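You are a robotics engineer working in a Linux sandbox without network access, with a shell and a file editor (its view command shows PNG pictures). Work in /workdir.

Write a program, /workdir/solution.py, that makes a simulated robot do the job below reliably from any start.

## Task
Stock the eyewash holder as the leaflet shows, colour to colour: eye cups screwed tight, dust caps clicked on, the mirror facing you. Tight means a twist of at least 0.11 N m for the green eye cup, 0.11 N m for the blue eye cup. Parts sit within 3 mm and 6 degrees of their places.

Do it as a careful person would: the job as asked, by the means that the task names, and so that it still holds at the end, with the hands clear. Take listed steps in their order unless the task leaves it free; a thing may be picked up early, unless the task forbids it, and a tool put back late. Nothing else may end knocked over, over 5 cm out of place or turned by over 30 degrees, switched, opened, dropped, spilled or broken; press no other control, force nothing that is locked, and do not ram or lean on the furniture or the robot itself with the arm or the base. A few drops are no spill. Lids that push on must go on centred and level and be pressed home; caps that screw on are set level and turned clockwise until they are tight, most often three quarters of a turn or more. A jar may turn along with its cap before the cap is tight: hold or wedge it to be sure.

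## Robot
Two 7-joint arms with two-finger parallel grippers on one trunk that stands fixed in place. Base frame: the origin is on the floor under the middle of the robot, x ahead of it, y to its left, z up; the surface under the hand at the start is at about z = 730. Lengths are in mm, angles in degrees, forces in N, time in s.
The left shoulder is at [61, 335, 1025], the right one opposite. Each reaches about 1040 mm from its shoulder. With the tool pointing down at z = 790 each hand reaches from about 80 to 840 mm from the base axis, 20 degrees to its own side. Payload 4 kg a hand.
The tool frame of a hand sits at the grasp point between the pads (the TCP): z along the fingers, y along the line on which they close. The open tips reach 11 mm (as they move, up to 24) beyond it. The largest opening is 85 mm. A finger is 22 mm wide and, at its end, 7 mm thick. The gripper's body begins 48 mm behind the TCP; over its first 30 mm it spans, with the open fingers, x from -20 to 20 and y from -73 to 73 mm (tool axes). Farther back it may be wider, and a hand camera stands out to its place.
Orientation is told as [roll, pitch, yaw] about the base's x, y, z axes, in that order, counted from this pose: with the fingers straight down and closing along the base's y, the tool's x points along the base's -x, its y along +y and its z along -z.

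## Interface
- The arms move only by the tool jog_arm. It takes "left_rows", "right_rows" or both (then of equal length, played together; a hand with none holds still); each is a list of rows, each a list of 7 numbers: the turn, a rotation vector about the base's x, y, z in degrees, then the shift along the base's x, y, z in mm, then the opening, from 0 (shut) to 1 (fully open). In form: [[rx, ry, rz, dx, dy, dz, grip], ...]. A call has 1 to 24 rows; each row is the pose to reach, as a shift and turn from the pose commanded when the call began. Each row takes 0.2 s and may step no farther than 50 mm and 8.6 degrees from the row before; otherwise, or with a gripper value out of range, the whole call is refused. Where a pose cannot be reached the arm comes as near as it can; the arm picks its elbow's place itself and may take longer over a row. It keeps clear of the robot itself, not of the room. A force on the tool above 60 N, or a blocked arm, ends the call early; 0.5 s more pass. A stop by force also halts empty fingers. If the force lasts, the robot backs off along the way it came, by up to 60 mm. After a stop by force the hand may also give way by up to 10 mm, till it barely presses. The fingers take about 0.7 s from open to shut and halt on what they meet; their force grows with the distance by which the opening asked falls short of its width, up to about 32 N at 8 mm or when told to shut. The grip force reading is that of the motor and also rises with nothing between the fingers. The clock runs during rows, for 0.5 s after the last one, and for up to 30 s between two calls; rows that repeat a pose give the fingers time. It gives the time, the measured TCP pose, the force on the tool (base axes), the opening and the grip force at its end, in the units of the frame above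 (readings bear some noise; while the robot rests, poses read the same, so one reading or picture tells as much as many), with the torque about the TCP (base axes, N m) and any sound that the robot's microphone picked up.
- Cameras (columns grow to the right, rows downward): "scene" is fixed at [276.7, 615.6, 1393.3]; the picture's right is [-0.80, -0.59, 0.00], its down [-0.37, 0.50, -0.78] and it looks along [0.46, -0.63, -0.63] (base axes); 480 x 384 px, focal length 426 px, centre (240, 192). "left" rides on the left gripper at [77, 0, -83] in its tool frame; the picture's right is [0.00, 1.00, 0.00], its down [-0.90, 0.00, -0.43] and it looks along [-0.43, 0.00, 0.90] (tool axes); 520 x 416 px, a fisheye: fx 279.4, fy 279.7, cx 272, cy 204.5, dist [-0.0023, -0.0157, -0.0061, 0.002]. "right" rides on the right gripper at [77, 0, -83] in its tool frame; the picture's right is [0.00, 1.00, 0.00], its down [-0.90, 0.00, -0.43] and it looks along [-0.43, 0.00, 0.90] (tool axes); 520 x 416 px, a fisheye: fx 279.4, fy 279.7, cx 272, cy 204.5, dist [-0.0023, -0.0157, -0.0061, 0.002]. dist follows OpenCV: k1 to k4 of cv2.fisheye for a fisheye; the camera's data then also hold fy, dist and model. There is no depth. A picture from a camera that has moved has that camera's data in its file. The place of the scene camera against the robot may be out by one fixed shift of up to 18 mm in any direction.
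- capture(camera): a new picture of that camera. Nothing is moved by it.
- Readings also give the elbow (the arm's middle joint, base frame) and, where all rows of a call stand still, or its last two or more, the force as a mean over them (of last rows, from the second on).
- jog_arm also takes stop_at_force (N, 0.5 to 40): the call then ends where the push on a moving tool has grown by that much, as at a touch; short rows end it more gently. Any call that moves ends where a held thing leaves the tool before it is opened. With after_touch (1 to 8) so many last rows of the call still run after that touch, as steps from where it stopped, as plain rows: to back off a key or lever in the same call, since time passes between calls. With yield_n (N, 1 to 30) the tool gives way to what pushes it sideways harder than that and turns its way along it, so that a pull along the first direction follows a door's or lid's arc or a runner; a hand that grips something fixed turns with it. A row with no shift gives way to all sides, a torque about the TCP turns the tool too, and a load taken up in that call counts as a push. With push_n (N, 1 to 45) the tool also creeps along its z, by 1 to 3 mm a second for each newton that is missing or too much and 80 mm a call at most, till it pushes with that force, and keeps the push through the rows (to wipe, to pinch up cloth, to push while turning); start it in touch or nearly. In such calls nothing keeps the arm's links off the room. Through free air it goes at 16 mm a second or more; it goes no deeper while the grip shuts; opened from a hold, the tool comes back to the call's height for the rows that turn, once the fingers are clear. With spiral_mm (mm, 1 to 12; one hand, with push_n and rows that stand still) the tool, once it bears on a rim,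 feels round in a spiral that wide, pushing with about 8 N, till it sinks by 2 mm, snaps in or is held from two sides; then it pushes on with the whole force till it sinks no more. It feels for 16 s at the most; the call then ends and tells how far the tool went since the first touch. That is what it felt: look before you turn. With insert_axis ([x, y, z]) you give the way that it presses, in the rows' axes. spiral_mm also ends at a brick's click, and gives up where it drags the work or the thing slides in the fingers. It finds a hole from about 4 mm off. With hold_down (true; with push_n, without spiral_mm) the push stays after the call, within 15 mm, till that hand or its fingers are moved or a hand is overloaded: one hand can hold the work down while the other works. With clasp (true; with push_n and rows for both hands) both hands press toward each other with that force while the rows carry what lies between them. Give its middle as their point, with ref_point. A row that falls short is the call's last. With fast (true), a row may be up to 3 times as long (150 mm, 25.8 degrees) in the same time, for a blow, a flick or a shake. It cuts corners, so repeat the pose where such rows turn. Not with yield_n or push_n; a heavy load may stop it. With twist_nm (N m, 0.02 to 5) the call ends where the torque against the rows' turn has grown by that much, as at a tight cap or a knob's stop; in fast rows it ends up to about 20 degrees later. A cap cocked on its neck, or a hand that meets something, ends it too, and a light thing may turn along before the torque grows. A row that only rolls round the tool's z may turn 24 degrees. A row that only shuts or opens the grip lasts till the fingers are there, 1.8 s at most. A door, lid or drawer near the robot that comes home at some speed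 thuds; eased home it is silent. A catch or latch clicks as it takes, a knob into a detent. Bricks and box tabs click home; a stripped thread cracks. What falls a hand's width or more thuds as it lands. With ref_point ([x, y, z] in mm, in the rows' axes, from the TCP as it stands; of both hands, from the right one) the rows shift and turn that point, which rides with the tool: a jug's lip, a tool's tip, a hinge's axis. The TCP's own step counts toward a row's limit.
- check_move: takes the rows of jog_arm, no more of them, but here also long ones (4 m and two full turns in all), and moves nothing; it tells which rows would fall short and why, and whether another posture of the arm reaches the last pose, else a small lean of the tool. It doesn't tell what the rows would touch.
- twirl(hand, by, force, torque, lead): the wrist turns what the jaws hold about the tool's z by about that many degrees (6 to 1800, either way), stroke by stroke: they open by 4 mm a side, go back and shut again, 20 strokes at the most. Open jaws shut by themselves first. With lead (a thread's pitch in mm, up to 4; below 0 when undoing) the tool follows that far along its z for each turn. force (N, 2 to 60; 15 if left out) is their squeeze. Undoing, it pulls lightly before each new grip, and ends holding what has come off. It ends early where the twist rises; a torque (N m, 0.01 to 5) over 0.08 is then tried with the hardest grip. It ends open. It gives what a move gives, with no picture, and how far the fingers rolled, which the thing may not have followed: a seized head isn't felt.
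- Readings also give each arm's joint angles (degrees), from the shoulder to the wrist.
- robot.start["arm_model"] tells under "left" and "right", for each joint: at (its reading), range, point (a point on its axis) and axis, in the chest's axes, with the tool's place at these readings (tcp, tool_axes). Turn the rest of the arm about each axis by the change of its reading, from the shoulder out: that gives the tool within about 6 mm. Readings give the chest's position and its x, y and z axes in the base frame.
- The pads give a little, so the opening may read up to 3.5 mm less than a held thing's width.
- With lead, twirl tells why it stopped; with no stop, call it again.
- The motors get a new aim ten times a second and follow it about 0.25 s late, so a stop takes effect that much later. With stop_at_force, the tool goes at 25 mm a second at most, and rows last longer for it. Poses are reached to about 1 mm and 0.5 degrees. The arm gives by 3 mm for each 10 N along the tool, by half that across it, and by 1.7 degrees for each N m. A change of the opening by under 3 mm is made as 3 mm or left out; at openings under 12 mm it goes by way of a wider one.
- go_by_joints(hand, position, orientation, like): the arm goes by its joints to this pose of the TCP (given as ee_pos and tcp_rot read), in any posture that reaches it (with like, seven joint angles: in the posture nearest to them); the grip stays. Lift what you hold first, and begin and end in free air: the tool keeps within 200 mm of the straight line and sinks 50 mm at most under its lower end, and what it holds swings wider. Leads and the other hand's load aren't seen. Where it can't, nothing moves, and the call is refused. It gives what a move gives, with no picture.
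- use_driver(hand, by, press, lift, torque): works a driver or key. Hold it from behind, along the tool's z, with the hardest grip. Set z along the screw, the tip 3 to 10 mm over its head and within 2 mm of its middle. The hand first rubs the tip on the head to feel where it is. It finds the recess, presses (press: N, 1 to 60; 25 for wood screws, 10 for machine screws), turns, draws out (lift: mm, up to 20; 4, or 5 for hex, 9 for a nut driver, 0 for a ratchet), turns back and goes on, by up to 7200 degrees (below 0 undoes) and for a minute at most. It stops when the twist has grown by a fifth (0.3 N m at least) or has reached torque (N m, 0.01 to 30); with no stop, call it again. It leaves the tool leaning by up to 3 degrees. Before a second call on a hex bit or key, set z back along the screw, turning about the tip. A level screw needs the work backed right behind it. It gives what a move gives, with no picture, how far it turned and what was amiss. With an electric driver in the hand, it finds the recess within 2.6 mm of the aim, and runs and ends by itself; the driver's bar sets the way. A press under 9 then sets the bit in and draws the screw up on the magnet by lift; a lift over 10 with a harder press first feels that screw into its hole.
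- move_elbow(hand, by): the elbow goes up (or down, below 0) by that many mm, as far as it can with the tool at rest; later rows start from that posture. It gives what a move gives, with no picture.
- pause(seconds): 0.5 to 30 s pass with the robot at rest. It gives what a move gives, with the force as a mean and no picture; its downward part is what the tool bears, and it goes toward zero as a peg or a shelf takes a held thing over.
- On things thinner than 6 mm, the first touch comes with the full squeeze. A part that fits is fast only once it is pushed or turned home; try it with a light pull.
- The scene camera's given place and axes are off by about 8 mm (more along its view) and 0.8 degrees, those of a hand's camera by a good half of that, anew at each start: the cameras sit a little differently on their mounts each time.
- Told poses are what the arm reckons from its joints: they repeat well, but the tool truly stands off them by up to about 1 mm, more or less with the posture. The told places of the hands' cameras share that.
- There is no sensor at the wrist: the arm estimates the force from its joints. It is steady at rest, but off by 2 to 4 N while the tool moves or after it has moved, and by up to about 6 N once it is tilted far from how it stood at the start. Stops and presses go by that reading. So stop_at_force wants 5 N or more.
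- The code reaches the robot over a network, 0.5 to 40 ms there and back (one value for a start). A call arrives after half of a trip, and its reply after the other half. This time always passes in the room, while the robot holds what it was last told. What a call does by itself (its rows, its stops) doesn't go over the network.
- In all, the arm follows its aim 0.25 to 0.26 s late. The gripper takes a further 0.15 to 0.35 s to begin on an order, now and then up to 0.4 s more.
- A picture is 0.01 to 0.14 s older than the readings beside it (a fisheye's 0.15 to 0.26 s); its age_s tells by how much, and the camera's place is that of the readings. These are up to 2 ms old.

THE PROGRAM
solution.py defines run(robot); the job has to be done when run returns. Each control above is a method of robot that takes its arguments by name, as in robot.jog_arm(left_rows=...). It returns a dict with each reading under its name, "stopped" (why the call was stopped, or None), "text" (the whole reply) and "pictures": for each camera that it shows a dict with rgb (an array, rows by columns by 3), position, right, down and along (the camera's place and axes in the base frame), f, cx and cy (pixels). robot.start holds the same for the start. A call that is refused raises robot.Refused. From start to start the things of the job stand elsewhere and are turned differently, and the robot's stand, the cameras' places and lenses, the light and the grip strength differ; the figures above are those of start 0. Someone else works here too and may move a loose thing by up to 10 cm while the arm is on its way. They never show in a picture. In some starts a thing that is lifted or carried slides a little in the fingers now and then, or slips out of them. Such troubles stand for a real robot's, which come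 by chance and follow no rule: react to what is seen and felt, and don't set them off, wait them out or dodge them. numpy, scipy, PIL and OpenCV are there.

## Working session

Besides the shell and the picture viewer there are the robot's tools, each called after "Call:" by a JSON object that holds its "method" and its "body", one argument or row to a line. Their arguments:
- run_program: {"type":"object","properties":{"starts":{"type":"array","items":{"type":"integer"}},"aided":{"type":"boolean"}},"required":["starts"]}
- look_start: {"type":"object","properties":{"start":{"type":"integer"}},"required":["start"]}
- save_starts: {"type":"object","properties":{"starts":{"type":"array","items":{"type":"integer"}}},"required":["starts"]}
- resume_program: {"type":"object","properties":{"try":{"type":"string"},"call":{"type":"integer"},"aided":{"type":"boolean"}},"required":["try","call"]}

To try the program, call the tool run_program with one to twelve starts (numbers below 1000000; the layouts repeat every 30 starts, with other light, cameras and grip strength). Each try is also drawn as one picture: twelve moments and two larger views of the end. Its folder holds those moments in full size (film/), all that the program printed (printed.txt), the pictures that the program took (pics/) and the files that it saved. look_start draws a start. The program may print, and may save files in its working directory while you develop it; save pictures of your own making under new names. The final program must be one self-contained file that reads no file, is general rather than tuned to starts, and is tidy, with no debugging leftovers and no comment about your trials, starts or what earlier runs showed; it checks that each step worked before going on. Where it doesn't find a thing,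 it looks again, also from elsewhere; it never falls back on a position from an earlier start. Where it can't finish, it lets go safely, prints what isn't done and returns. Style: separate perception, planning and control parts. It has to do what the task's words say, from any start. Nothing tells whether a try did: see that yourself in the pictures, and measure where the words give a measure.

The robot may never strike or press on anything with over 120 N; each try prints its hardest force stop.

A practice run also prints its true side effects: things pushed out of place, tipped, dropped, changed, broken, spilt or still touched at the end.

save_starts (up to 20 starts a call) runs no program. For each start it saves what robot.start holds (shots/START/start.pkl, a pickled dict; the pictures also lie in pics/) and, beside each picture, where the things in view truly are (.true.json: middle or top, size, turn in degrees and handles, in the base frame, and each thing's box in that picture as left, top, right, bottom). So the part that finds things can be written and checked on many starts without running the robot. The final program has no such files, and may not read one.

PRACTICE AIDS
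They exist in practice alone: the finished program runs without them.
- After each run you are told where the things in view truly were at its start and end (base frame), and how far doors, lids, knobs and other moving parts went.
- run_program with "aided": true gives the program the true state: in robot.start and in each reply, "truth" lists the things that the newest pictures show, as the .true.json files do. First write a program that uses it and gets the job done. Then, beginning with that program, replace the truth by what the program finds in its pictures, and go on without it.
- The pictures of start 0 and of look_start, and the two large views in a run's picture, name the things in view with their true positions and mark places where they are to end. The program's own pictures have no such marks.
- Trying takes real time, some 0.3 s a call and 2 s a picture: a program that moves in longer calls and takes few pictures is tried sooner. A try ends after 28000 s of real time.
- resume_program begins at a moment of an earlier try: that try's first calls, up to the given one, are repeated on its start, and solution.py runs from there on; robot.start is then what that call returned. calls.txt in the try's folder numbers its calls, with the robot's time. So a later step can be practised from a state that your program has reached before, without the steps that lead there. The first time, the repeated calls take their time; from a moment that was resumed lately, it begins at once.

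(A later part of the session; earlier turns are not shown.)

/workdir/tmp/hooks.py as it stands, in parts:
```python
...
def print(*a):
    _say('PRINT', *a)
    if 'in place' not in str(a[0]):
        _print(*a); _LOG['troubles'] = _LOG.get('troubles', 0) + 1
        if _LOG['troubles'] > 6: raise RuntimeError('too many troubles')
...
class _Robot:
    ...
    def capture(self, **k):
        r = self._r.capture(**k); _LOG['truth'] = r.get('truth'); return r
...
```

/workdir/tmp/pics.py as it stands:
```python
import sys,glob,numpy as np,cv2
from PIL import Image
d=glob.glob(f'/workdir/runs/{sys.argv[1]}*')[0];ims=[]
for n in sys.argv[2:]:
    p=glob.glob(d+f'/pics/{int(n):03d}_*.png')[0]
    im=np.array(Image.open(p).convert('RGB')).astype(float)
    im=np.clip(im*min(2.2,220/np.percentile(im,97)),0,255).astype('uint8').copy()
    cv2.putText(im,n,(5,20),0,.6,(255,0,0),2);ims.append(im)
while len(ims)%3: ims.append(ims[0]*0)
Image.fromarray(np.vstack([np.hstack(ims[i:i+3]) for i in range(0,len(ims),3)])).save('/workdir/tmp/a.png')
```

View /workdir/tmp/a.png

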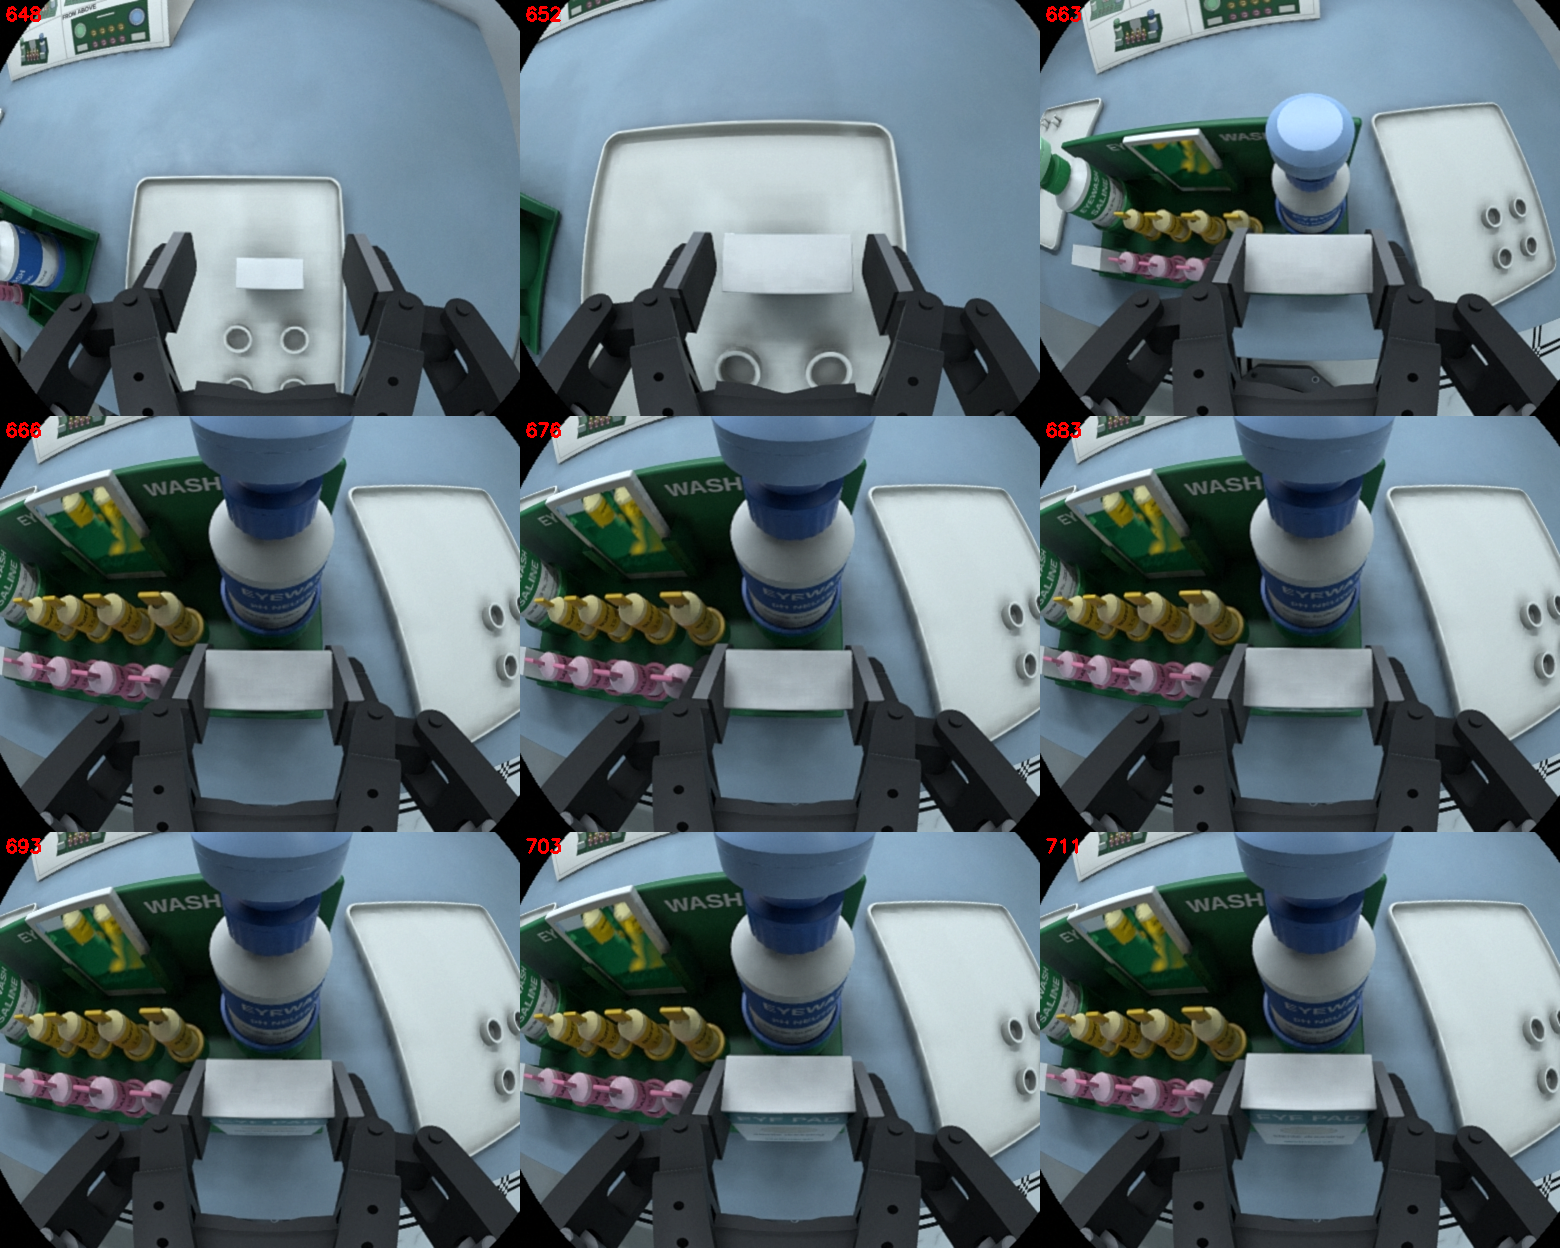

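```bash
cd /workdir && cat > solution.py <<'EOF'
def show(r, tag):
    print(tag, r['right_ee_pos'], r['right_tcp_rot'], r['right_force'], r['right_grip_width'], r['right_grip_force'], r.get('stopped'))
def truth(robot):
    r = robot.capture(camera='right')
    print([(t['name'], t['centre'], t['yaw'], t['tilt']) for t in r['truth'] if 'pack' in t['name'] or 'holder' in t['name']])
def run(robot):
    show(robot.start, 'start'); print(robot.start['right_joint angles']); truth(robot)
    show(robot.pause(seconds=1), 'pause')
    g = 44.5 / 85
    for i in range(5):
        show(robot.jog_arm(right_rows=[[0, 0, 0, 0, 0, -2, g]] * 2), 'down')
    truth(robot)
    show(robot.jog_arm(right_rows=[[0, 0, 0, 0, 0, 14, g]] * 2), 'up')
    for d in (.5, .5, .5, .5, -.5, -.5, -.5, -.5):
        show(robot.jog_arm(right_rows=[[0, 0, 0, d, 0, 0, g]] * 2), f'x{d}')
    for d in (.5, .5, .5, .5, -.5, -.5, -.5, -.5):
        show(robot.jog_arm(right_rows=[[0, 0, 0, 0, d, 0, g]] * 2), f'y{d}')
EOF
```

```text
(no output)
```

Call:
{"method": "resume_program", "body": {
  "try": "040_start921",
  "call": 625,
  "aided": true
}}

```text
start 921: the program ran to its end; ended at 977 s after 25 calls; force stops 0; side effects: eye pad2 is still touched; picture: runs/041_start921/film.png
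truly, at the start (base frame, mm): eyewash holder middle [650.0, 33.0, 786.0], turned -4.0 degrees; green eyewash bottle middle [779.0, 192.0, 795.0], turned -103.0 degrees; pink pod middle [597.0, 373.0, 775.0], turned -96.0 degrees; pink pod middle [602.0, 423.0, 775.0], turned -96.0 degrees; pink pod middle [647.0, 368.0, 775.0], turned -96.0 degrees; pink pod middle [652.0, 418.0, 775.0], turned -96.0 degrees; eye pad pack middle [707.0, 390.0, 765.0], turned -96.0 degrees; blue eyewash bottle middle [894.0, -179.0, 795.0], turned -142.0 degrees; yellow pod middle [545.0, -320.0, 775.0], turned -77.0 degrees; yellow pod middle [557.0, -368.0, 775.0], turned -77.0 degrees; yellow pod middle [594.0, -308.0, 775.0], turned -77.0 degrees; yellow pod middle [605.0, -357.0, 775.0], turned -77.0 degrees; eye pad pack middle [657.0, -322.0, 765.0], turned -77.0 degrees; mirror middle [764.0, 389.0, 793.0], turned -96.0 degrees; green eye cup middle [671.0, 295.0, 755.0], turned -96.0 degrees; green dust cap middle [598.0, 307.0, 743.0], turned -96.0 degrees
truly, at the end (base frame, mm): eyewash holder middle [582.0, 15.0, 786.0], turned -90.0 degrees; green eyewash bottle middle [598.0, 128.0, 803.0], turned -102.0 degrees; pink pod middle [536.0, 68.0, 779.0], turned -90.0 degrees; pink pod middle [536.0, -3.0, 779.0], turned -90.0 degrees; pink pod middle [536.0, -39.0, 779.0], turned -90.0 degrees; pink pod middle [536.0, 33.0, 779.0], turned -90.0 degrees; eye pad pack middle [535.0, 128.0, 769.0], turned -90.0 degrees; blue eyewash bottle middle [599.0, -97.0, 803.0], turned -157.0 degrees; yellow pod middle [576.0, -39.0, 779.0], turned -90.0 degrees; yellow pod middle [576.0, 69.0, 779.0], turned -90.0 degrees; yellow pod middle [576.0, 33.0, 779.0], turned -90.0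 degrees; yellow pod middle [576.0, -3.0, 779.0], turned -89.0 degrees; eye pad pack middle [537.0, -96.0, 803.0], turned -90.0 degrees; mirror middle [626.0, 15.0, 797.0], turned -90.0 degrees; green eye cup middle [598.0, 128.0, 875.0], turned -88.0 degrees; green dust cap middle [598.0, 128.0, 896.0], turned -45.0 degrees
start [532.3, -97.5, 827.5] [-0.1, 41.9, -179.8] [1.1, 0.4, 2.8] 47.2 9.2 None
[38.6, 37.9, -3.2, 124.6, 119.6, 32.1, -155.4]
[('eyewash holder', [582.0, 15.0, 786.0], -90.0, 0), ('eye pad pack', [535.0, 128.0, 769.0], -90.0, 0), ('eye pad pack', [537.0, -97.0, 799.0], -90.0, 0)]
pause [532.2, -97.4, 827.5] [-0.1, 41.9, -179.7] [1.1, 0.3, 2.7] 47.2 9.8 None
down [532.3, -97.6, 825.5] [0.0, 41.9, -179.7] [1.8, 1.5, 4.8] 47.2 10.3 None
down [532.3, -97.3, 824.1] [0.0, 41.9, -179.7] [0.6, 0.7, 3.9] 47.2 9.5 None
down [532.2, -97.3, 822.0] [0.0, 41.9, -179.7] [1.3, 0.8, 4.6] 47.2 10.1 None
down [532.2, -97.5, 819.9] [0.0, 41.9, -179.7] [0.2, 0.0, 3.9] 47.2 9.7 None
down [532.1, -97.3, 817.6] [0.0, 41.9, -179.7] [0.1, 0.3, 4.3] 47.2 10.2 None
[('eyewash holder', [582.0, 15.0, 786.0], -90.0, 0), ('eye pad pack', [535.0, 128.0, 769.0], -90.0, 0), ('eye pad pack', [537.0, -97.0, 789.0], -90.0, 0)]
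up [532.2, -96.7, 832.3] [-0.1, 41.9, -179.8] [-0.3, -0.4, 0.4] 47.2 10.0 None
x0.5 [532.1, -96.8, 831.9] [-0.1, 41.9, -179.7] [-0.2, -0.3, 0.6] 47.2 9.9 None
x0.5 [533.2, -96.8, 831.8] [-0.1, 41.9, -179.7] [-0.1, -0.3, -0.1] 47.2 9.5 None
x0.5 [533.2, -96.7, 831.8] [-0.1, 41.9, -179.7] [-0.2, -0.3, -0.1] 47.2 9.8 None
x0.5 [533.8, -96.9, 831.9] [-0.1, 41.9, -179.7] [-0.8, 1.4, 0.6] 47.2 9.9 None
x-0.5 [532.9, -96.8, 831.8] [-0.1, 41.9, -179.7] [-0.2, 1.0, 0.0] 47.2 10.1 None
x-0.5 [533.0, -96.8, 831.9] [-0.1, 41.9, -179.7] [-0.2, 1.0, -0.1] 47.2 9.5 None
x-0.5 [531.8, -96.9, 831.7] [-0.1, 41.9, -179.7] [-0.4, 1.6, 1.2] 47.2 9.5 None
x-0.5 [531.9, -96.9, 831.7] [-0.1, 41.9, -179.7] [-0.2, 1.7, 1.3] 47.2 9.7 None
y0.5 [531.9, -96.9, 831.7] [-0.1, 41.9, -179.7] [-0.3, 1.5, 1.3] 47.2 9.8 None
y0.5 [532.1, -96.0, 831.7] [-0.1, 41.9, -179.7] [-0.3, -0.2, 1.3] 47.2 9.6 None
y0.5 [532.1, -96.0, 831.6] [-0.1, 41.9, -179.7] [-0.3, -0.1, 1.1] 47.2 9.5 None
y0.5 [532.0, -94.8, 831.7] [-0.1, 41.9, -179.7] [0.0, -0.4, 1.0] 47.2 10.0 None
y-0.5 [532.0, -95.9, 831.5] [-0.1, 41.9, -179.7] [0.4, 0.2, 1.3] 47.2 9.5 None
y-0.5 [532.0, -95.8, 831.6] [-0.1, 41.9, -179.7] [0.5, 0.1, 1.2] 47.2 9.3 None
y-0.5 [532.1, -96.9, 831.5] [-0.1, 41.9, -179.7] [0.3, 0.6, 1.7] 47.2 10.3 None
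y-0.5 [532.2, -96.8, 831.6] [-0.1, 41.9, -179.7] [0.3, 0.8, 1.7] 47.2 10.0 None
```

```bash
cd /workdir && cat > solution.py <<'EOF'
def show(r, tag):
    print(tag, r['right_ee_pos'], r['right_tcp_rot'], r['right_force'], r['right_grip_width'], r['right_grip_force'], r.get('stopped'))
def truth(robot):
    r = robot.capture(camera='right')
    print([(t['centre'], t['yaw'], t['tilt']) for t in r['truth'] if 'pack' in t['name']][-1])
def run(robot):
    show(robot.start, 'start'); truth(robot)
    g = 44.5 / 85
    z0 = robot.start['right_ee_pos'][2]
    for k in range(4):
        r = robot.jog_arm(right_rows=[[0, 0, 0, 0, 0, -37 * (i + 1) / 8, g] for i in range(8)], stop_at_force=7)
        show(r, 'feel'); truth(robot)
        dz = z0 - r['right_ee_pos'][2]
        show(robot.jog_arm(right_rows=[[0, 0, 0, 0, 0, (dz + 4) * s, g] for s in (.2, .5, .8, 1)]), 'up')
        show(robot.jog_arm(right_rows=[[0, 0, 0, 0, 0, -4 * s, g] for s in (.5, 1)]), 'down')
EOF
```

```text
(no output)
```

Call:
{"method": "resume_program", "body": {
  "try": "040_start921",
  "call": 625,
  "aided": true
}}

```text
start 921: the program ran to its end; ended at 972 s after 17 calls; force stops 0; side effects: eye pad2 is still touched; picture: runs/042_start921/film.png
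truly, at the start (base frame, mm): eyewash holder middle [650.0, 33.0, 786.0], turned -4.0 degrees; green eyewash bottle middle [779.0, 192.0, 795.0], turned -103.0 degrees; pink pod middle [597.0, 373.0, 775.0], turned -96.0 degrees; pink pod middle [602.0, 423.0, 775.0], turned -96.0 degrees; pink pod middle [647.0, 368.0, 775.0], turned -96.0 degrees; pink pod middle [652.0, 418.0, 775.0], turned -96.0 degrees; eye pad pack middle [707.0, 390.0, 765.0], turned -96.0 degrees; blue eyewash bottle middle [894.0, -179.0, 795.0], turned -142.0 degrees; yellow pod middle [545.0, -320.0, 775.0], turned -77.0 degrees; yellow pod middle [557.0, -368.0, 775.0], turned -77.0 degrees; yellow pod middle [594.0, -308.0, 775.0], turned -77.0 degrees; yellow pod middle [605.0, -357.0, 775.0], turned -77.0 degrees; eye pad pack middle [657.0, -322.0, 765.0], turned -77.0 degrees; mirror middle [764.0, 389.0, 793.0], turned -96.0 degrees; green eye cup middle [671.0, 295.0, 755.0], turned -96.0 degrees; green dust cap middle [598.0, 307.0, 743.0], turned -96.0 degrees
truly, at the end (base frame, mm): eyewash holder middle [582.0, 15.0, 786.0], turned -90.0 degrees; green eyewash bottle middle [598.0, 128.0, 803.0], turned -102.0 degrees; pink pod middle [536.0, 68.0, 779.0], turned -90.0 degrees; pink pod middle [536.0, -3.0, 779.0], turned -90.0 degrees; pink pod middle [536.0, -39.0, 779.0], turned -90.0 degrees; pink pod middle [536.0, 33.0, 779.0], turned -90.0 degrees; eye pad pack middle [535.0, 128.0, 769.0], turned -90.0 degrees; blue eyewash bottle middle [599.0, -97.0, 803.0], turned -157.0 degrees; yellow pod middle [576.0, -39.0, 779.0], turned -90.0 degrees; yellow pod middle [576.0, 69.0, 779.0], turned -90.0 degrees; yellow pod middle [576.0, 33.0, 779.0], turned -90.0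 degrees; yellow pod middle [576.0, -3.0, 779.0], turned -89.0 degrees; eye pad pack middle [537.0, -96.0, 800.0], turned -90.0 degrees; mirror middle [626.0, 15.0, 797.0], turned -90.0 degrees; green eye cup middle [598.0, 128.0, 875.0], turned -88.0 degrees; green dust cap middle [598.0, 128.0, 896.0], turned -45.0 degrees
start [532.3, -97.5, 827.5] [-0.1, 41.9, -179.8] [1.1, 0.4, 2.8] 47.2 9.2 None
([537.0, -97.0, 799.0], -90.0, 0)
feel [532.4, -97.1, 820.6] [-0.1, 42.2, -179.9] [0.0, 1.2, 1.9] 47.2 10.2 stopped in row 4 (right hand): the force on the tool changed by as much as was asked; the commanded pose now lies on the row's line, as far along as the tool got
([538.0, -96.0, 792.0], -90.0, 1)
up [531.9, -96.8, 831.6] [-0.1, 41.7, -179.9] [-0.2, 1.9, 1.1] 47.2 10.1 None
down [531.6, -96.9, 827.4] [0.0, 41.7, -179.9] [-0.6, 1.3, 2.0] 47.2 10.3 None
feel [532.3, -96.9, 797.2] [-0.2, 42.0, 180.0] [-0.2, 1.0, 3.3] 47.2 9.8 stopped in row 8 (right hand): the force on the tool changed by as much as was asked; the commanded pose now lies on the row's line, as far along as the tool got
([537.0, -96.0, 769.0], -90.0, 2)
up [531.6, -96.8, 831.7] [-0.2, 42.0, 180.0] [-1.3, 0.3, -0.7] 47.2 10.2 None
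down [531.2, -96.6, 827.8] [-0.1, 42.0, 180.0] [-1.6, 0.6, 1.9] 47.2 9.8 None
feel [532.1, -96.9, 797.2] [-0.2, 41.9, 180.0] [-0.6, 0.5, 3.3] 47.2 10.2 stopped in row 8 (right hand): the force on the tool changed by as much as was asked; the commanded pose now lies on the row's line, as far along as the tool got
([537.0, -96.0, 769.0], -90.0, 2)
up [531.4, -96.9, 831.5] [-0.2, 42.0, -180.0] [-1.1, -0.5, 0.4] 47.2 10.1 None
down [531.2, -96.7, 827.1] [-0.2, 41.9, 180.0] [-1.4, -0.3, 1.3] 47.2 10.0 None
feel [532.2, -97.1, 796.8] [-0.2, 41.9, 180.0] [1.5, 1.6, 4.0] 47.2 9.8 stopped in row 8 (right hand): the force on the tool changed by as much as was asked; the commanded pose now lies on the row's line, as far along as the tool got
([537.0, -96.0, 769.0], -90.0, 2)
up [531.9, -96.8, 831.7] [-0.2, 42.0, -180.0] [-0.8, -0.2, 0.5] 47.2 9.6 None
down [532.0, -96.5, 827.4] [-0.2, 41.9, 180.0] [0.2, -0.6, 3.0] 47.2 10.5 None
```

```bash
cd /workdir && cat > solution.py <<'EOF'
def truth(robot):
    r = robot.capture(camera='right')
    return [(t['centre'], t['yaw'], t['tilt']) for t in r['truth'] if 'pack' in t['name']][-1]
def run(robot):
    g = 44.5 / 85
    z0 = robot.start['right_ee_pos'][2]
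    for step, force, dx in ((1, 6, 1.5), (1, 6, 0), (1, 6, 0), (1, 7, 0), (1, 7, 0), (1, 6, -7), (1, 6, 0), (1, 6, 0), (1, 7, 0), (1, 7, 0), (2, 7, 0), (2, 7, 0), (4.6, 7, 0), (4.6, 7, 0)):
        if dx: robot.jog_arm(right_rows=[[0, 0, 0, dx, 0, 0, g]] * 2)
        n = round(14 / step)
        t0 = robot.pause(seconds=.5)['time']
        r = robot.jog_arm(right_rows=[[0, 0, 0, 0, 0, -step * (i + 1), g] for i in range(n)], stop_at_force=force)
        dz = z0 - r['right_ee_pos'][2]
        robot.jog_arm(right_rows=[[0, 0, 0, 0, 0, (dz + 4) * s, g] for s in (.2, .5, .8, 1)])
        q = robot.jog_arm(right_rows=[[0, 0, 0, 0, 0, -4 * s, g] for s in (.5, 1)])
        print(step, force, dx, bool(r['stopped']), '%.1f' % (r['time'] - t0), r['right_ee_pos'], r['right_force'], r['right_wrist_torque'], q['right_ee_pos'], truth(robot))
EOF
grep -c . runs/040_start918/calls.txt; python tmp/pics.py 040_start918 $(ls runs/040_start918/pics/*.png | sed -n '18,29p' | xargs -n1 basename | cut -c1-3)
```

```text
730
```

Call:
{"method": "resume_program", "body": {
  "try": "040_start921",
  "call": 625,
  "aided": true
}}

```text
start 921: the program ran to its end; ended at 1036 s after 72 calls; force stops 0; side effects: eye pad2 is still touched; picture: runs/043_start921/film.png
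truly, at the start (base frame, mm): eyewash holder middle [650.0, 33.0, 786.0], turned -4.0 degrees; green eyewash bottle middle [779.0, 192.0, 795.0], turned -103.0 degrees; pink pod middle [597.0, 373.0, 775.0], turned -96.0 degrees; pink pod middle [602.0, 423.0, 775.0], turned -96.0 degrees; pink pod middle [647.0, 368.0, 775.0], turned -96.0 degrees; pink pod middle [652.0, 418.0, 775.0], turned -96.0 degrees; eye pad pack middle [707.0, 390.0, 765.0], turned -96.0 degrees; blue eyewash bottle middle [894.0, -179.0, 795.0], turned -142.0 degrees; yellow pod middle [545.0, -320.0, 775.0], turned -77.0 degrees; yellow pod middle [557.0, -368.0, 775.0], turned -77.0 degrees; yellow pod middle [594.0, -308.0, 775.0], turned -77.0 degrees; yellow pod middle [605.0, -357.0, 775.0], turned -77.0 degrees; eye pad pack middle [657.0, -322.0, 765.0], turned -77.0 degrees; mirror middle [764.0, 389.0, 793.0], turned -96.0 degrees; green eye cup middle [671.0, 295.0, 755.0], turned -96.0 degrees; green dust cap middle [598.0, 307.0, 743.0], turned -96.0 degrees
truly, at the end (base frame, mm): eyewash holder middle [582.0, 15.0, 786.0], turned -90.0 degrees; green eyewash bottle middle [598.0, 128.0, 803.0], turned -102.0 degrees; pink pod middle [536.0, 68.0, 779.0], turned -90.0 degrees; pink pod middle [536.0, -3.0, 779.0], turned -90.0 degrees; pink pod middle [536.0, -39.0, 779.0], turned -90.0 degrees; pink pod middle [536.0, 33.0, 779.0], turned -90.0 degrees; eye pad pack middle [535.0, 128.0, 769.0], turned -90.0 degrees; blue eyewash bottle middle [599.0, -97.0, 803.0], turned -157.0 degrees; yellow pod middle [576.0, -39.0, 779.0], turned -90.0 degrees; yellow pod middle [576.0, 69.0, 779.0], turned -90.0 degrees; yellow pod middle [576.0, 33.0, 779.0], turned -90.0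 degrees; yellow pod middle [576.0, -3.0, 779.0], turned -89.0 degrees; eye pad pack middle [529.0, -96.0, 802.0], turned -90.0 degrees; mirror middle [626.0, 15.0, 797.0], turned -90.0 degrees; green eye cup middle [598.0, 128.0, 875.0], turned -88.0 degrees; green dust cap middle [598.0, 128.0, 896.0], turned -45.0 degrees
1 6 1.5 True 2.7 [533.5, -97.2, 821.3] [-1.4, 1.3, 3.6] [-0.45, 0.2, -0.26] [533.2, -97.1, 827.3] ([538.0, -96.0, 799.0], -90.0, 1)
1 6 0 True 2.7 [533.6, -97.0, 821.4] [-0.8, 0.3, 4.3] [-0.32, 0.28, -0.04] [533.3, -97.4, 827.5] ([538.0, -97.0, 799.0], -90.0, 0)
1 6 0 True 2.5 [533.2, -96.8, 821.5] [-0.1, 1.5, 4.1] [-0.38, 0.51, -0.18] [533.5, -96.9, 827.3] ([539.0, -96.0, 799.0], -90.0, 0)
1 7 0 True 2.5 [533.4, -97.0, 821.4] [0.8, 0.2, 4.9] [-0.43, 0.53, -0.09] [533.4, -97.2, 827.5] ([539.0, -97.0, 799.0], -90.0, 0)
1 7 0 True 2.6 [533.4, -96.5, 821.3] [-0.9, -0.2, 3.4] [-0.35, 0.3, 0.06] [533.5, -97.3, 827.4] ([539.0, -96.0, 799.0], -90.0, 0)
1 6 -7 True 2.5 [526.1, -96.8, 821.3] [-2.0, 2.4, 3.2] [-0.63, 0.13, -0.29] [526.1, -96.8, 827.2] ([531.0, -96.0, 799.0], -90.0, 0)
1 6 0 True 2.7 [526.2, -96.7, 821.2] [1.0, -0.5, 2.6] [-0.21, 0.29, 0.06] [526.3, -97.1, 827.7] ([531.0, -96.0, 800.0], -90.0, 1)
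1 6 0 True 2.9 [526.8, -96.7, 820.7] [0.5, 0.4, 2.3] [-0.33, 0.21, -0.11] [526.5, -96.7, 827.3] ([531.0, -96.0, 799.0], -90.0, 2)
1 7 0 True 3.0 [527.1, -96.8, 820.4] [-0.9, 0.4, 2.9] [-0.38, 0.2, -0.04] [526.7, -96.9, 827.4] ([531.0, -96.0, 800.0], -90.0, 3)
1 7 0 True 2.7 [526.6, -97.0, 820.5] [0.4, 0.5, 4.7] [-0.61, 0.54, -0.1] [526.3, -97.1, 827.4] ([531.0, -96.0, 800.0], -90.0, 3)
2 7 0 True 2.0 [527.1, -97.5, 819.8] [1.0, 1.2, 1.8] [-0.46, 0.24, -0.25] [525.9, -97.0, 827.7] ([530.0, -96.0, 800.0], -90.0, 5)
2 7 0 True 2.1 [526.0, -96.8, 819.2] [1.8, 1.2, 2.4] [-0.52, 0.55, -0.25] [526.2, -97.8, 828.0] ([529.0, -97.0, 802.0], -90.0, 8)
4.6 7 0 False 1.2 [527.5, -97.3, 818.3] [-1.0, -0.4, 8.1] [-0.37, 0.11, -0.05] [526.9, -96.9, 823.1] ([529.0, -96.0, 797.0], -90.0, 10)
4.6 7 0 True 1.2 [527.3, -96.6, 818.4] [-0.3, 0.3, 3.6] [-0.36, 0.4, -0.21] [526.5, -96.7, 827.6] ([529.0, -96.0, 802.0], -90.0, 11)
```

View /workdir/tmp/a.png

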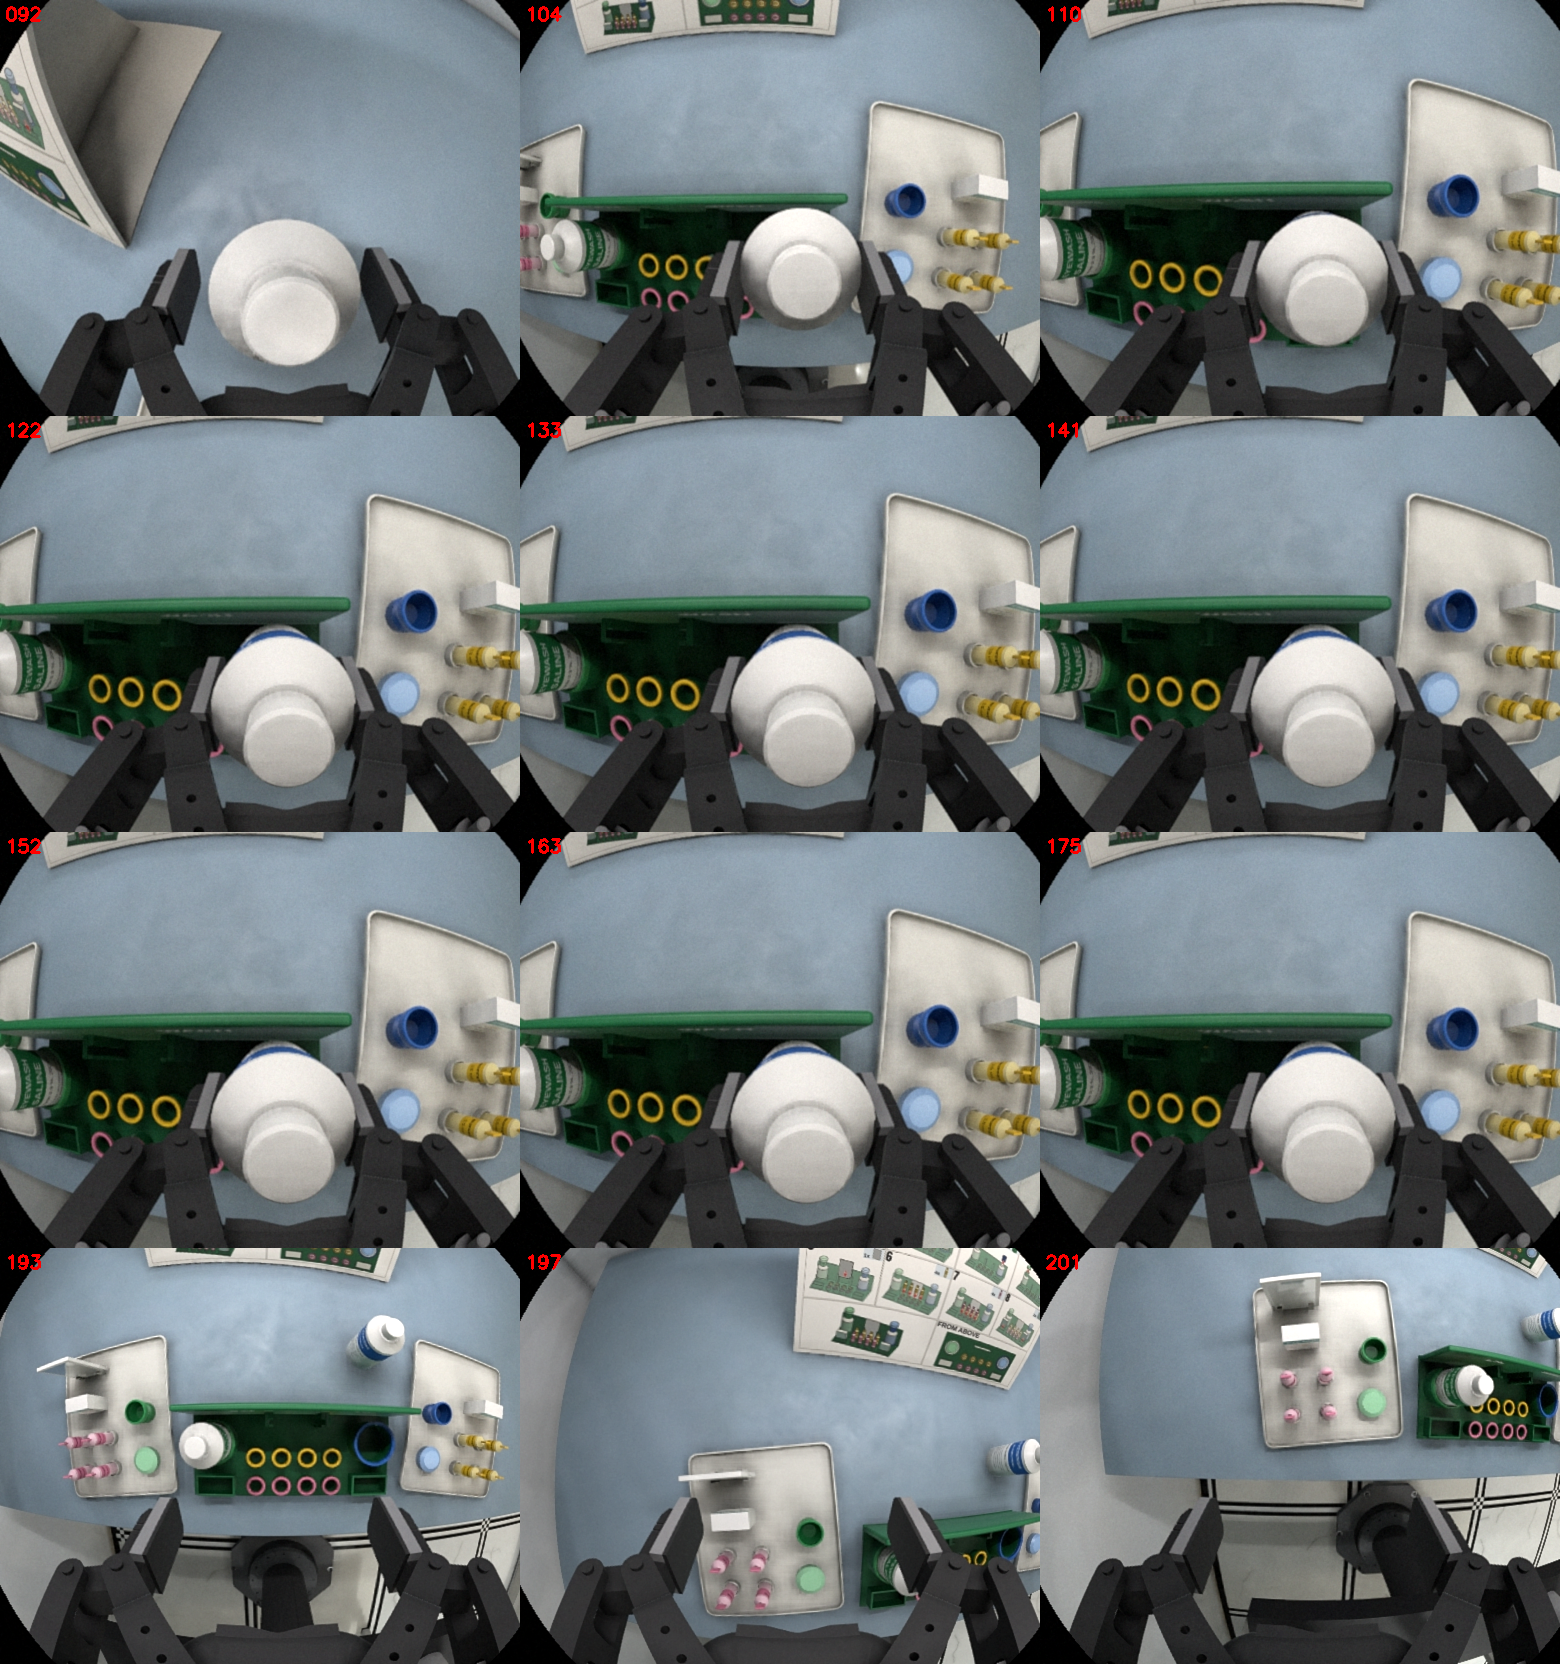

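```bash
cd /workdir && paste <(grep capture runs/040_start915/calls.txt | awk '{print $1}') <(ls runs/040_start915/pics/*.png | xargs -n1 basename | tail -n +4) | sed -n 44,66p | tr '\n' ' '; python tmp/pics.py 040_start915 $(ls runs/040_start915/pics/*.png | sed -n '47,55p' | xargs -n1 basename | cut -c1-3)
```

```text
297	333_left.png 300	336_right.png 304	340_right.png 307	343_right.png 311	348_left.png 314	351_left.png 318	355_left.png 323	360_left.png 326	363_left.png 336	374_left.png 340	378_right.png 344	382_right.png 353	391_right.png 356	394_right.png 364	403_right.png 368	407_right.png 371	410_right.png 375	414_right.png 385	424_right.png 388	428_right.png 396	436_right.png 400	440_right.png 403	443_right.png 
```

View /workdir/tmp/a.png

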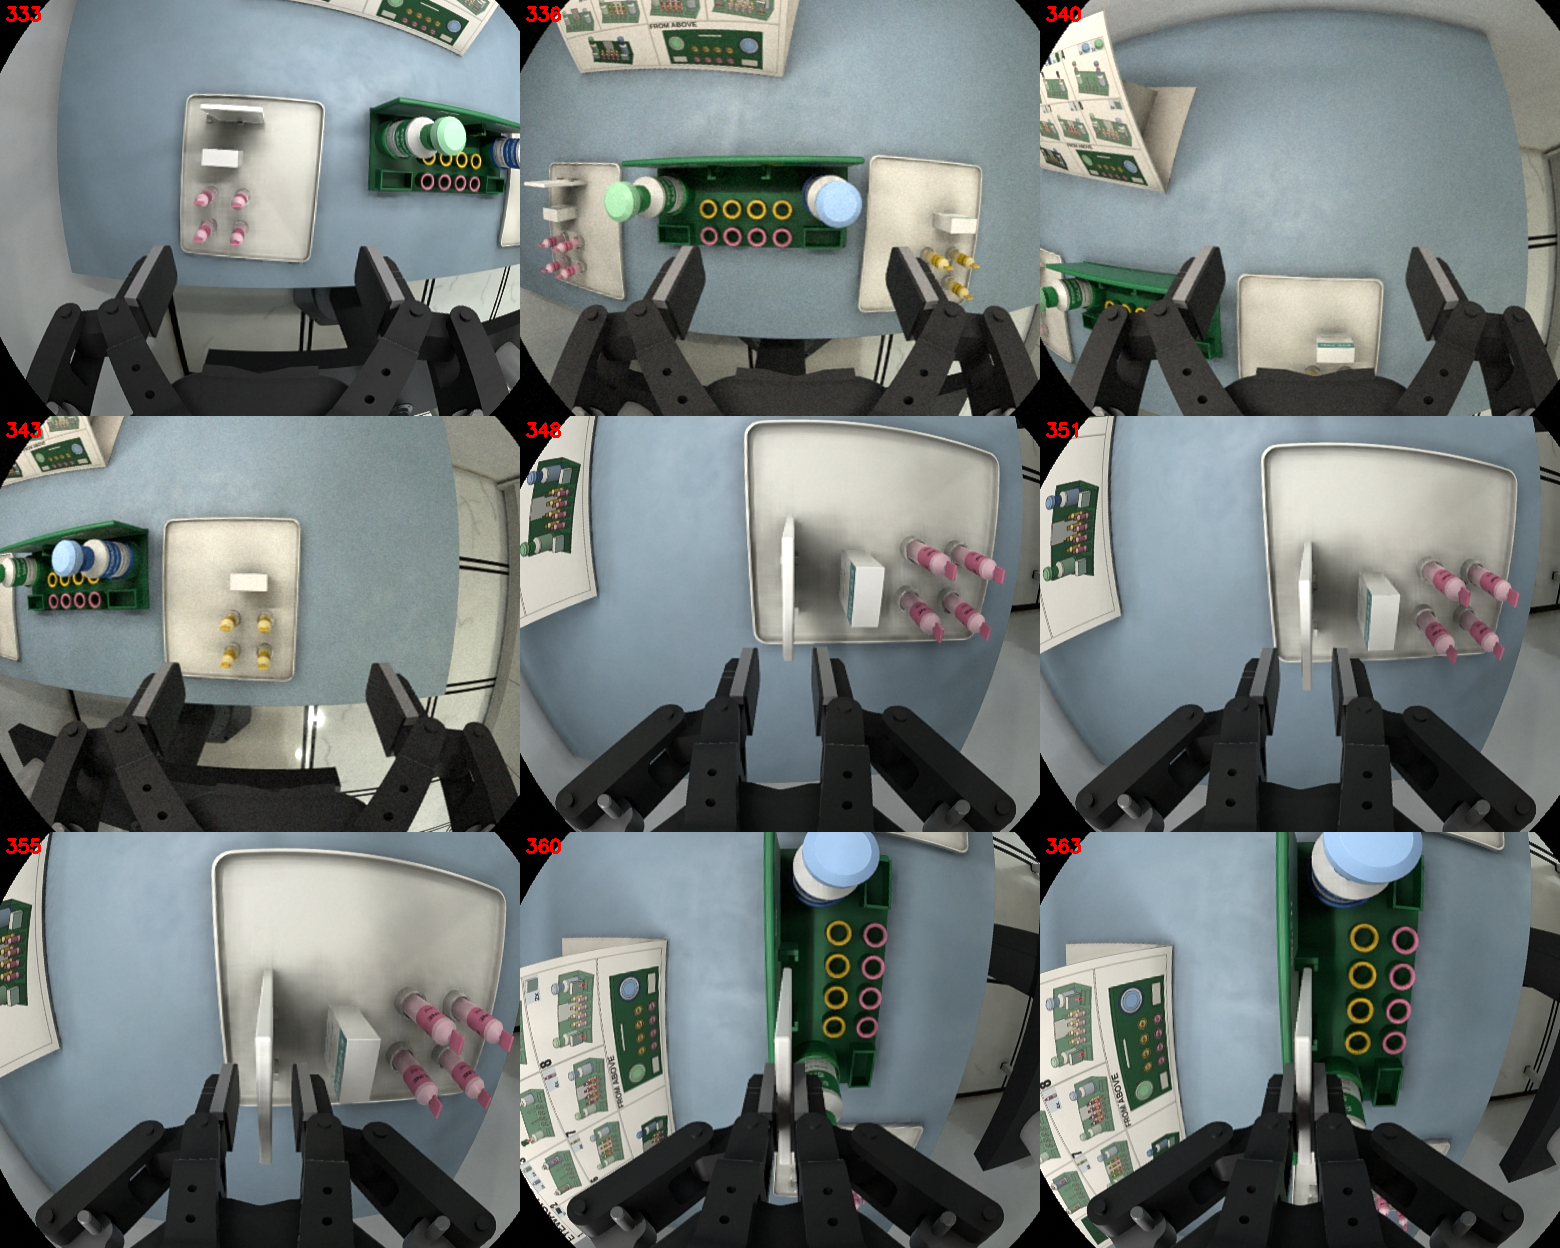

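```bash
cd /workdir && sed -n 268,293p runs/040_start915/calls.txt | tr '\n' ';'; paste <(grep capture runs/040_start915/calls.txt | awk '{print $1}') <(ls runs/040_start915/pics/*.png | xargs -n1 basename | tail -n +4) | sed -n 38,44p | tr '\n' ' '; for f in $(ls runs/040_start915/pics/*.json | grep -v true | sed -n '42,45p;51,53p'); do echo $f; python -c "
import json,sys
d=json.load(open('$f')); print({k:v for k,v in d.items() if k in ('position','along','right')})"; done
```

```text
268 506.2 s jog_arm;269 507.3 s pause;270 507.3 s capture;271 509.0 s jog_arm;272 509.9 s jog_arm;273 510.8 s jog_arm;274 513.2 s jog_arm;275 517.5 s jog_arm;276 518.4 s jog_arm;277 519.3 s jog_arm;278 520.8 s jog_arm;279 521.7 s jog_arm;280 522.6 s jog_arm;281 523.5 s jog_arm;282 524.4 s jog_arm;283 525.3 s jog_arm;284 527.6 s jog_arm;285 528.8 s jog_arm;286 530.5 s jog_arm;287 533.9 s jog_arm;288 536.2 s jog_arm;289 537.1 s jog_arm;290 538.1 s pause;291 538.1 s capture;292 540.0 s jog_arm;293 541.0 s pause;257	291_right.png 261	295_left.png 265	299_left.png 270	305_left.png 291	327_left.png 294	330_left.png 297	333_left.png runs/040_start915/pics/295_left.json
{'position': [617.0, 319.2, 978.9], 'right': [-0.9972, 0.0749, 0.005], 'along': [0.0273, 0.4249, -0.9048]}
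runs/040_start915/pics/299_left.json
{'position': [615.1, 319.2, 933.8], 'right': [-0.9957, 0.0931, 0.0049], 'along': [0.0352, 0.4243, -0.9049]}
runs/040_start915/pics/305_left.json
{'position': [624.5, -51.5, 1050.3], 'right': [-1.0, 0.0073, 0.0031], 'along': [0.0003, 0.4218, -0.9067]}
runs/040_start915/pics/327_left.json
{'position': [622.7, 49.1, 1144.0], 'right': [0.0021, -1.0, 0.0011], 'along': [-0.0927, -0.0013, -0.9957]}
runs/040_start915/pics/348_left.json
{'position': [617.3, 317.7, 978.1], 'right': [-0.9963, 0.0865, -0.0035], 'along': [0.0406, 0.4309, -0.9015]}
runs/040_start915/pics/351_left.json
{'position': [613.6, 296.5, 977.7], 'right': [-0.995, 0.1001, -0.0028], 'along': [0.0457, 0.4295, -0.9019]}
runs/040_start915/pics/355_left.json
{'position': [614.4, 295.9, 933.3], 'right': [-0.9958, 0.0917, -0.0033], 'along': [0.0426, 0.4296, -0.9021]}
```

```bash
cd /workdir && cat > solution.py <<'EOF'
def show(r, tag):
    print(tag, r['left_ee_pos'], r['left_tcp_rot'], r['left_force'], r['left_joint angles'], r['left_elbow'], r.get('stopped'))
def run(robot):
    show(robot.start, 'start')
    print(robot.start['text'][:600])
    show(robot.pause(seconds=1), 'pause')
    r = robot.capture(camera='left')
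    print([(t['centre'], t['yaw'], t['tilt']) for t in r['truth'] if 'mirror' in t['name']])
    show(robot.jog_arm(left_rows=[[0] * 7] * 2), 'stay')
    for i in range(3):
        show(robot.jog_arm(left_rows=[[0, 0, 0, 0, 0, 10 * s, 0] for s in (.5, 1)]), 'up')
    for i in range(3):
        show(robot.jog_arm(left_rows=[[0, 0, 0, 0, 0, -10 * s, 0] for s in (.5, 1)]), 'down')
EOF
```

```text
(no output)
```

Call:
{"method": "resume_program", "body": {
  "try": "040_start915",
  "call": 271,
  "aided": true
}}

```text
start 915: the program ran to its end; ended at 517 s after 9 calls; force stops 0; side effects: eye mirror is still touched; picture: runs/044_start915/film.png
truly, at the start (base frame, mm): eyewash holder middle [574.0, -11.0, 786.0], turned 160.0 degrees; green eyewash bottle middle [724.0, 267.0, 795.0], turned 74.0 degrees; pink pod middle [457.0, 374.0, 775.0], turned -95.0 degrees; pink pod middle [461.0, 424.0, 775.0], turned -95.0 degrees; pink pod middle [507.0, 370.0, 775.0], turned -95.0 degrees; pink pod middle [511.0, 420.0, 775.0], turned -95.0 degrees; eye pad pack middle [567.0, 394.0, 765.0], turned -95.0 degrees; blue eyewash bottle middle [780.0, -209.0, 795.0], turned -90.0 degrees; yellow pod middle [449.0, -264.0, 775.0], turned -92.0 degrees; yellow pod middle [448.0, -314.0, 775.0], turned -92.0 degrees; yellow pod middle [499.0, -266.0, 775.0], turned -92.0 degrees; yellow pod middle [498.0, -316.0, 775.0], turned -92.0 degrees; eye pad pack middle [556.0, -296.0, 765.0], turned -92.0 degrees; mirror middle [624.0, 394.0, 793.0], turned -95.0 degrees; green eye cup middle [534.0, 298.0, 755.0], turned -95.0 degrees; green dust cap middle [460.0, 308.0, 743.0], turned -95.0 degrees
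truly, at the end (base frame, mm): eyewash holder middle [582.0, 24.0, 786.0], turned -90.0 degrees; green eyewash bottle middle [598.0, 136.0, 803.0], turned 118.0 degrees; pink pod middle [455.0, 374.0, 775.0], turned -95.0 degrees; pink pod middle [459.0, 424.0, 775.0], turned -95.0 degrees; pink pod middle [505.0, 370.0, 775.0], turned -95.0 degrees; pink pod middle [509.0, 420.0, 775.0], turned -95.0 degrees; eye pad pack middle [565.0, 394.0, 765.0], turned -95.0 degrees; blue eyewash bottle middle [597.0, -88.0, 803.0], turned -93.0 degrees; yellow pod middle [449.0, -264.0, 775.0], turned -92.0 degrees; yellow pod middle [448.0, -314.0, 775.0], turned -92.0 degrees; yellow pod middle [499.0, -266.0, 775.0], turned -92.0 degrees; yellow pod middle [498.0, -316.0, 775.0], turned -92.0 degrees; eye pad pack middle [556.0, -296.0, 765.0], turned -92.0 degrees; mirror middle [625.0, 21.0, 859.0], turned -90.0 degrees; green eye cup middle [598.0, 136.0, 875.0], turned -89.0 degrees; green dust cap middle [598.0, 136.0, 896.0], turned -50.0 degrees
start [628.1, 25.1, 938.5] [-0.4, 0.9, 89.7] [-0.8, 2.2, 11.9] [22.7, 52.3, -14.9, 45.5, 11.2, 82.4, 57.1] [369.0, 207.0, 1283.0] None
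time: 509.0
left_ee_pos: [628.1, 25.1, 938.5]
left_tcp_rot: [-0.4, 0.9, 89.7]
left_force: [-0.8, 2.2, 11.9]
left_wrist_torque: [0.02, 0.06, 0.07]
left_grip_width: 6.1
left_grip_force: 32.9
left_joint angles: [22.7, 52.3, -14.9, 45.5, 11.2, 82.4, 57.1]
left_elbow: [369.0, 207.0, 1283.0]
right_ee_pos: [519.3, -330.4, 1049.7]
right_tcp_rot: [-0.4, 14.9, -180.0]
right_force: [-1.5, 1.8, -0.1]
right_wrist_torque: [-0.26, -0.27, -0.17]
right_grip_width: 0.0
right_grip_force: 27.2
right_joint angles: [-3.7, 10.9, -3.7, 95.7, 0.4, 58.6, 0.0]
right_elbow: [139.1, -340.1, 1437.9]
left joints allow a tur
pause [628.1, 25.0, 938.5] [-0.5, 1.0, 89.7] [-0.5, 1.9, 11.6] [22.7, 52.3, -14.9, 45.5, 11.3, 82.4, 57.1] [367.9, 207.0, 1283.0] None
[([627.0, 22.0, 858.0], -90.0, 2)]
stay [628.1, 24.9, 938.5] [-0.5, 1.0, 89.7] [-0.5, 2.0, 11.4] [22.7, 52.3, -14.9, 45.6, 11.2, 82.3, 57.1] [367.9, 207.0, 1283.0] None
up [625.9, 23.5, 938.7] [0.0, 0.5, 89.5] [1.3, -0.7, -0.7] [23.2, 52.6, -14.7, 44.7, 11.4, 83.4, 57.0] [368.9, 203.9, 1281.0] None
up [625.3, 22.9, 948.8] [0.2, 0.5, 89.5] [0.0, -1.4, -1.6] [23.3, 52.5, -14.8, 43.1, 11.2, 85.3, 57.2] [368.1, 204.1, 1282.1] None
up [625.5, 23.0, 959.3] [0.1, 0.5, 89.5] [-0.8, -0.3, -2.4] [23.4, 52.3, -14.8, 41.5, 11.2, 87.0, 57.3] [366.9, 202.9, 1283.0] None
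down [625.6, 24.1, 949.5] [0.1, 0.5, 89.5] [1.4, -0.8, -0.4] [23.2, 52.5, -14.8, 43.1, 11.2, 85.3, 57.3] [368.0, 204.0, 1282.8] None
down [625.2, 23.4, 939.5] [0.1, 0.5, 89.5] [-0.1, -1.7, 0.9] [23.1, 52.6, -14.8, 44.7, 11.3, 83.6, 57.0] [369.0, 204.0, 1282.2] None
down [626.8, 22.8, 939.0] [-0.4, 0.4, 89.5] [0.4, -1.5, 11.2] [23.3, 52.5, -14.6, 44.9, 11.5, 83.0, 56.9] [367.9, 203.8, 1282.2] None
```

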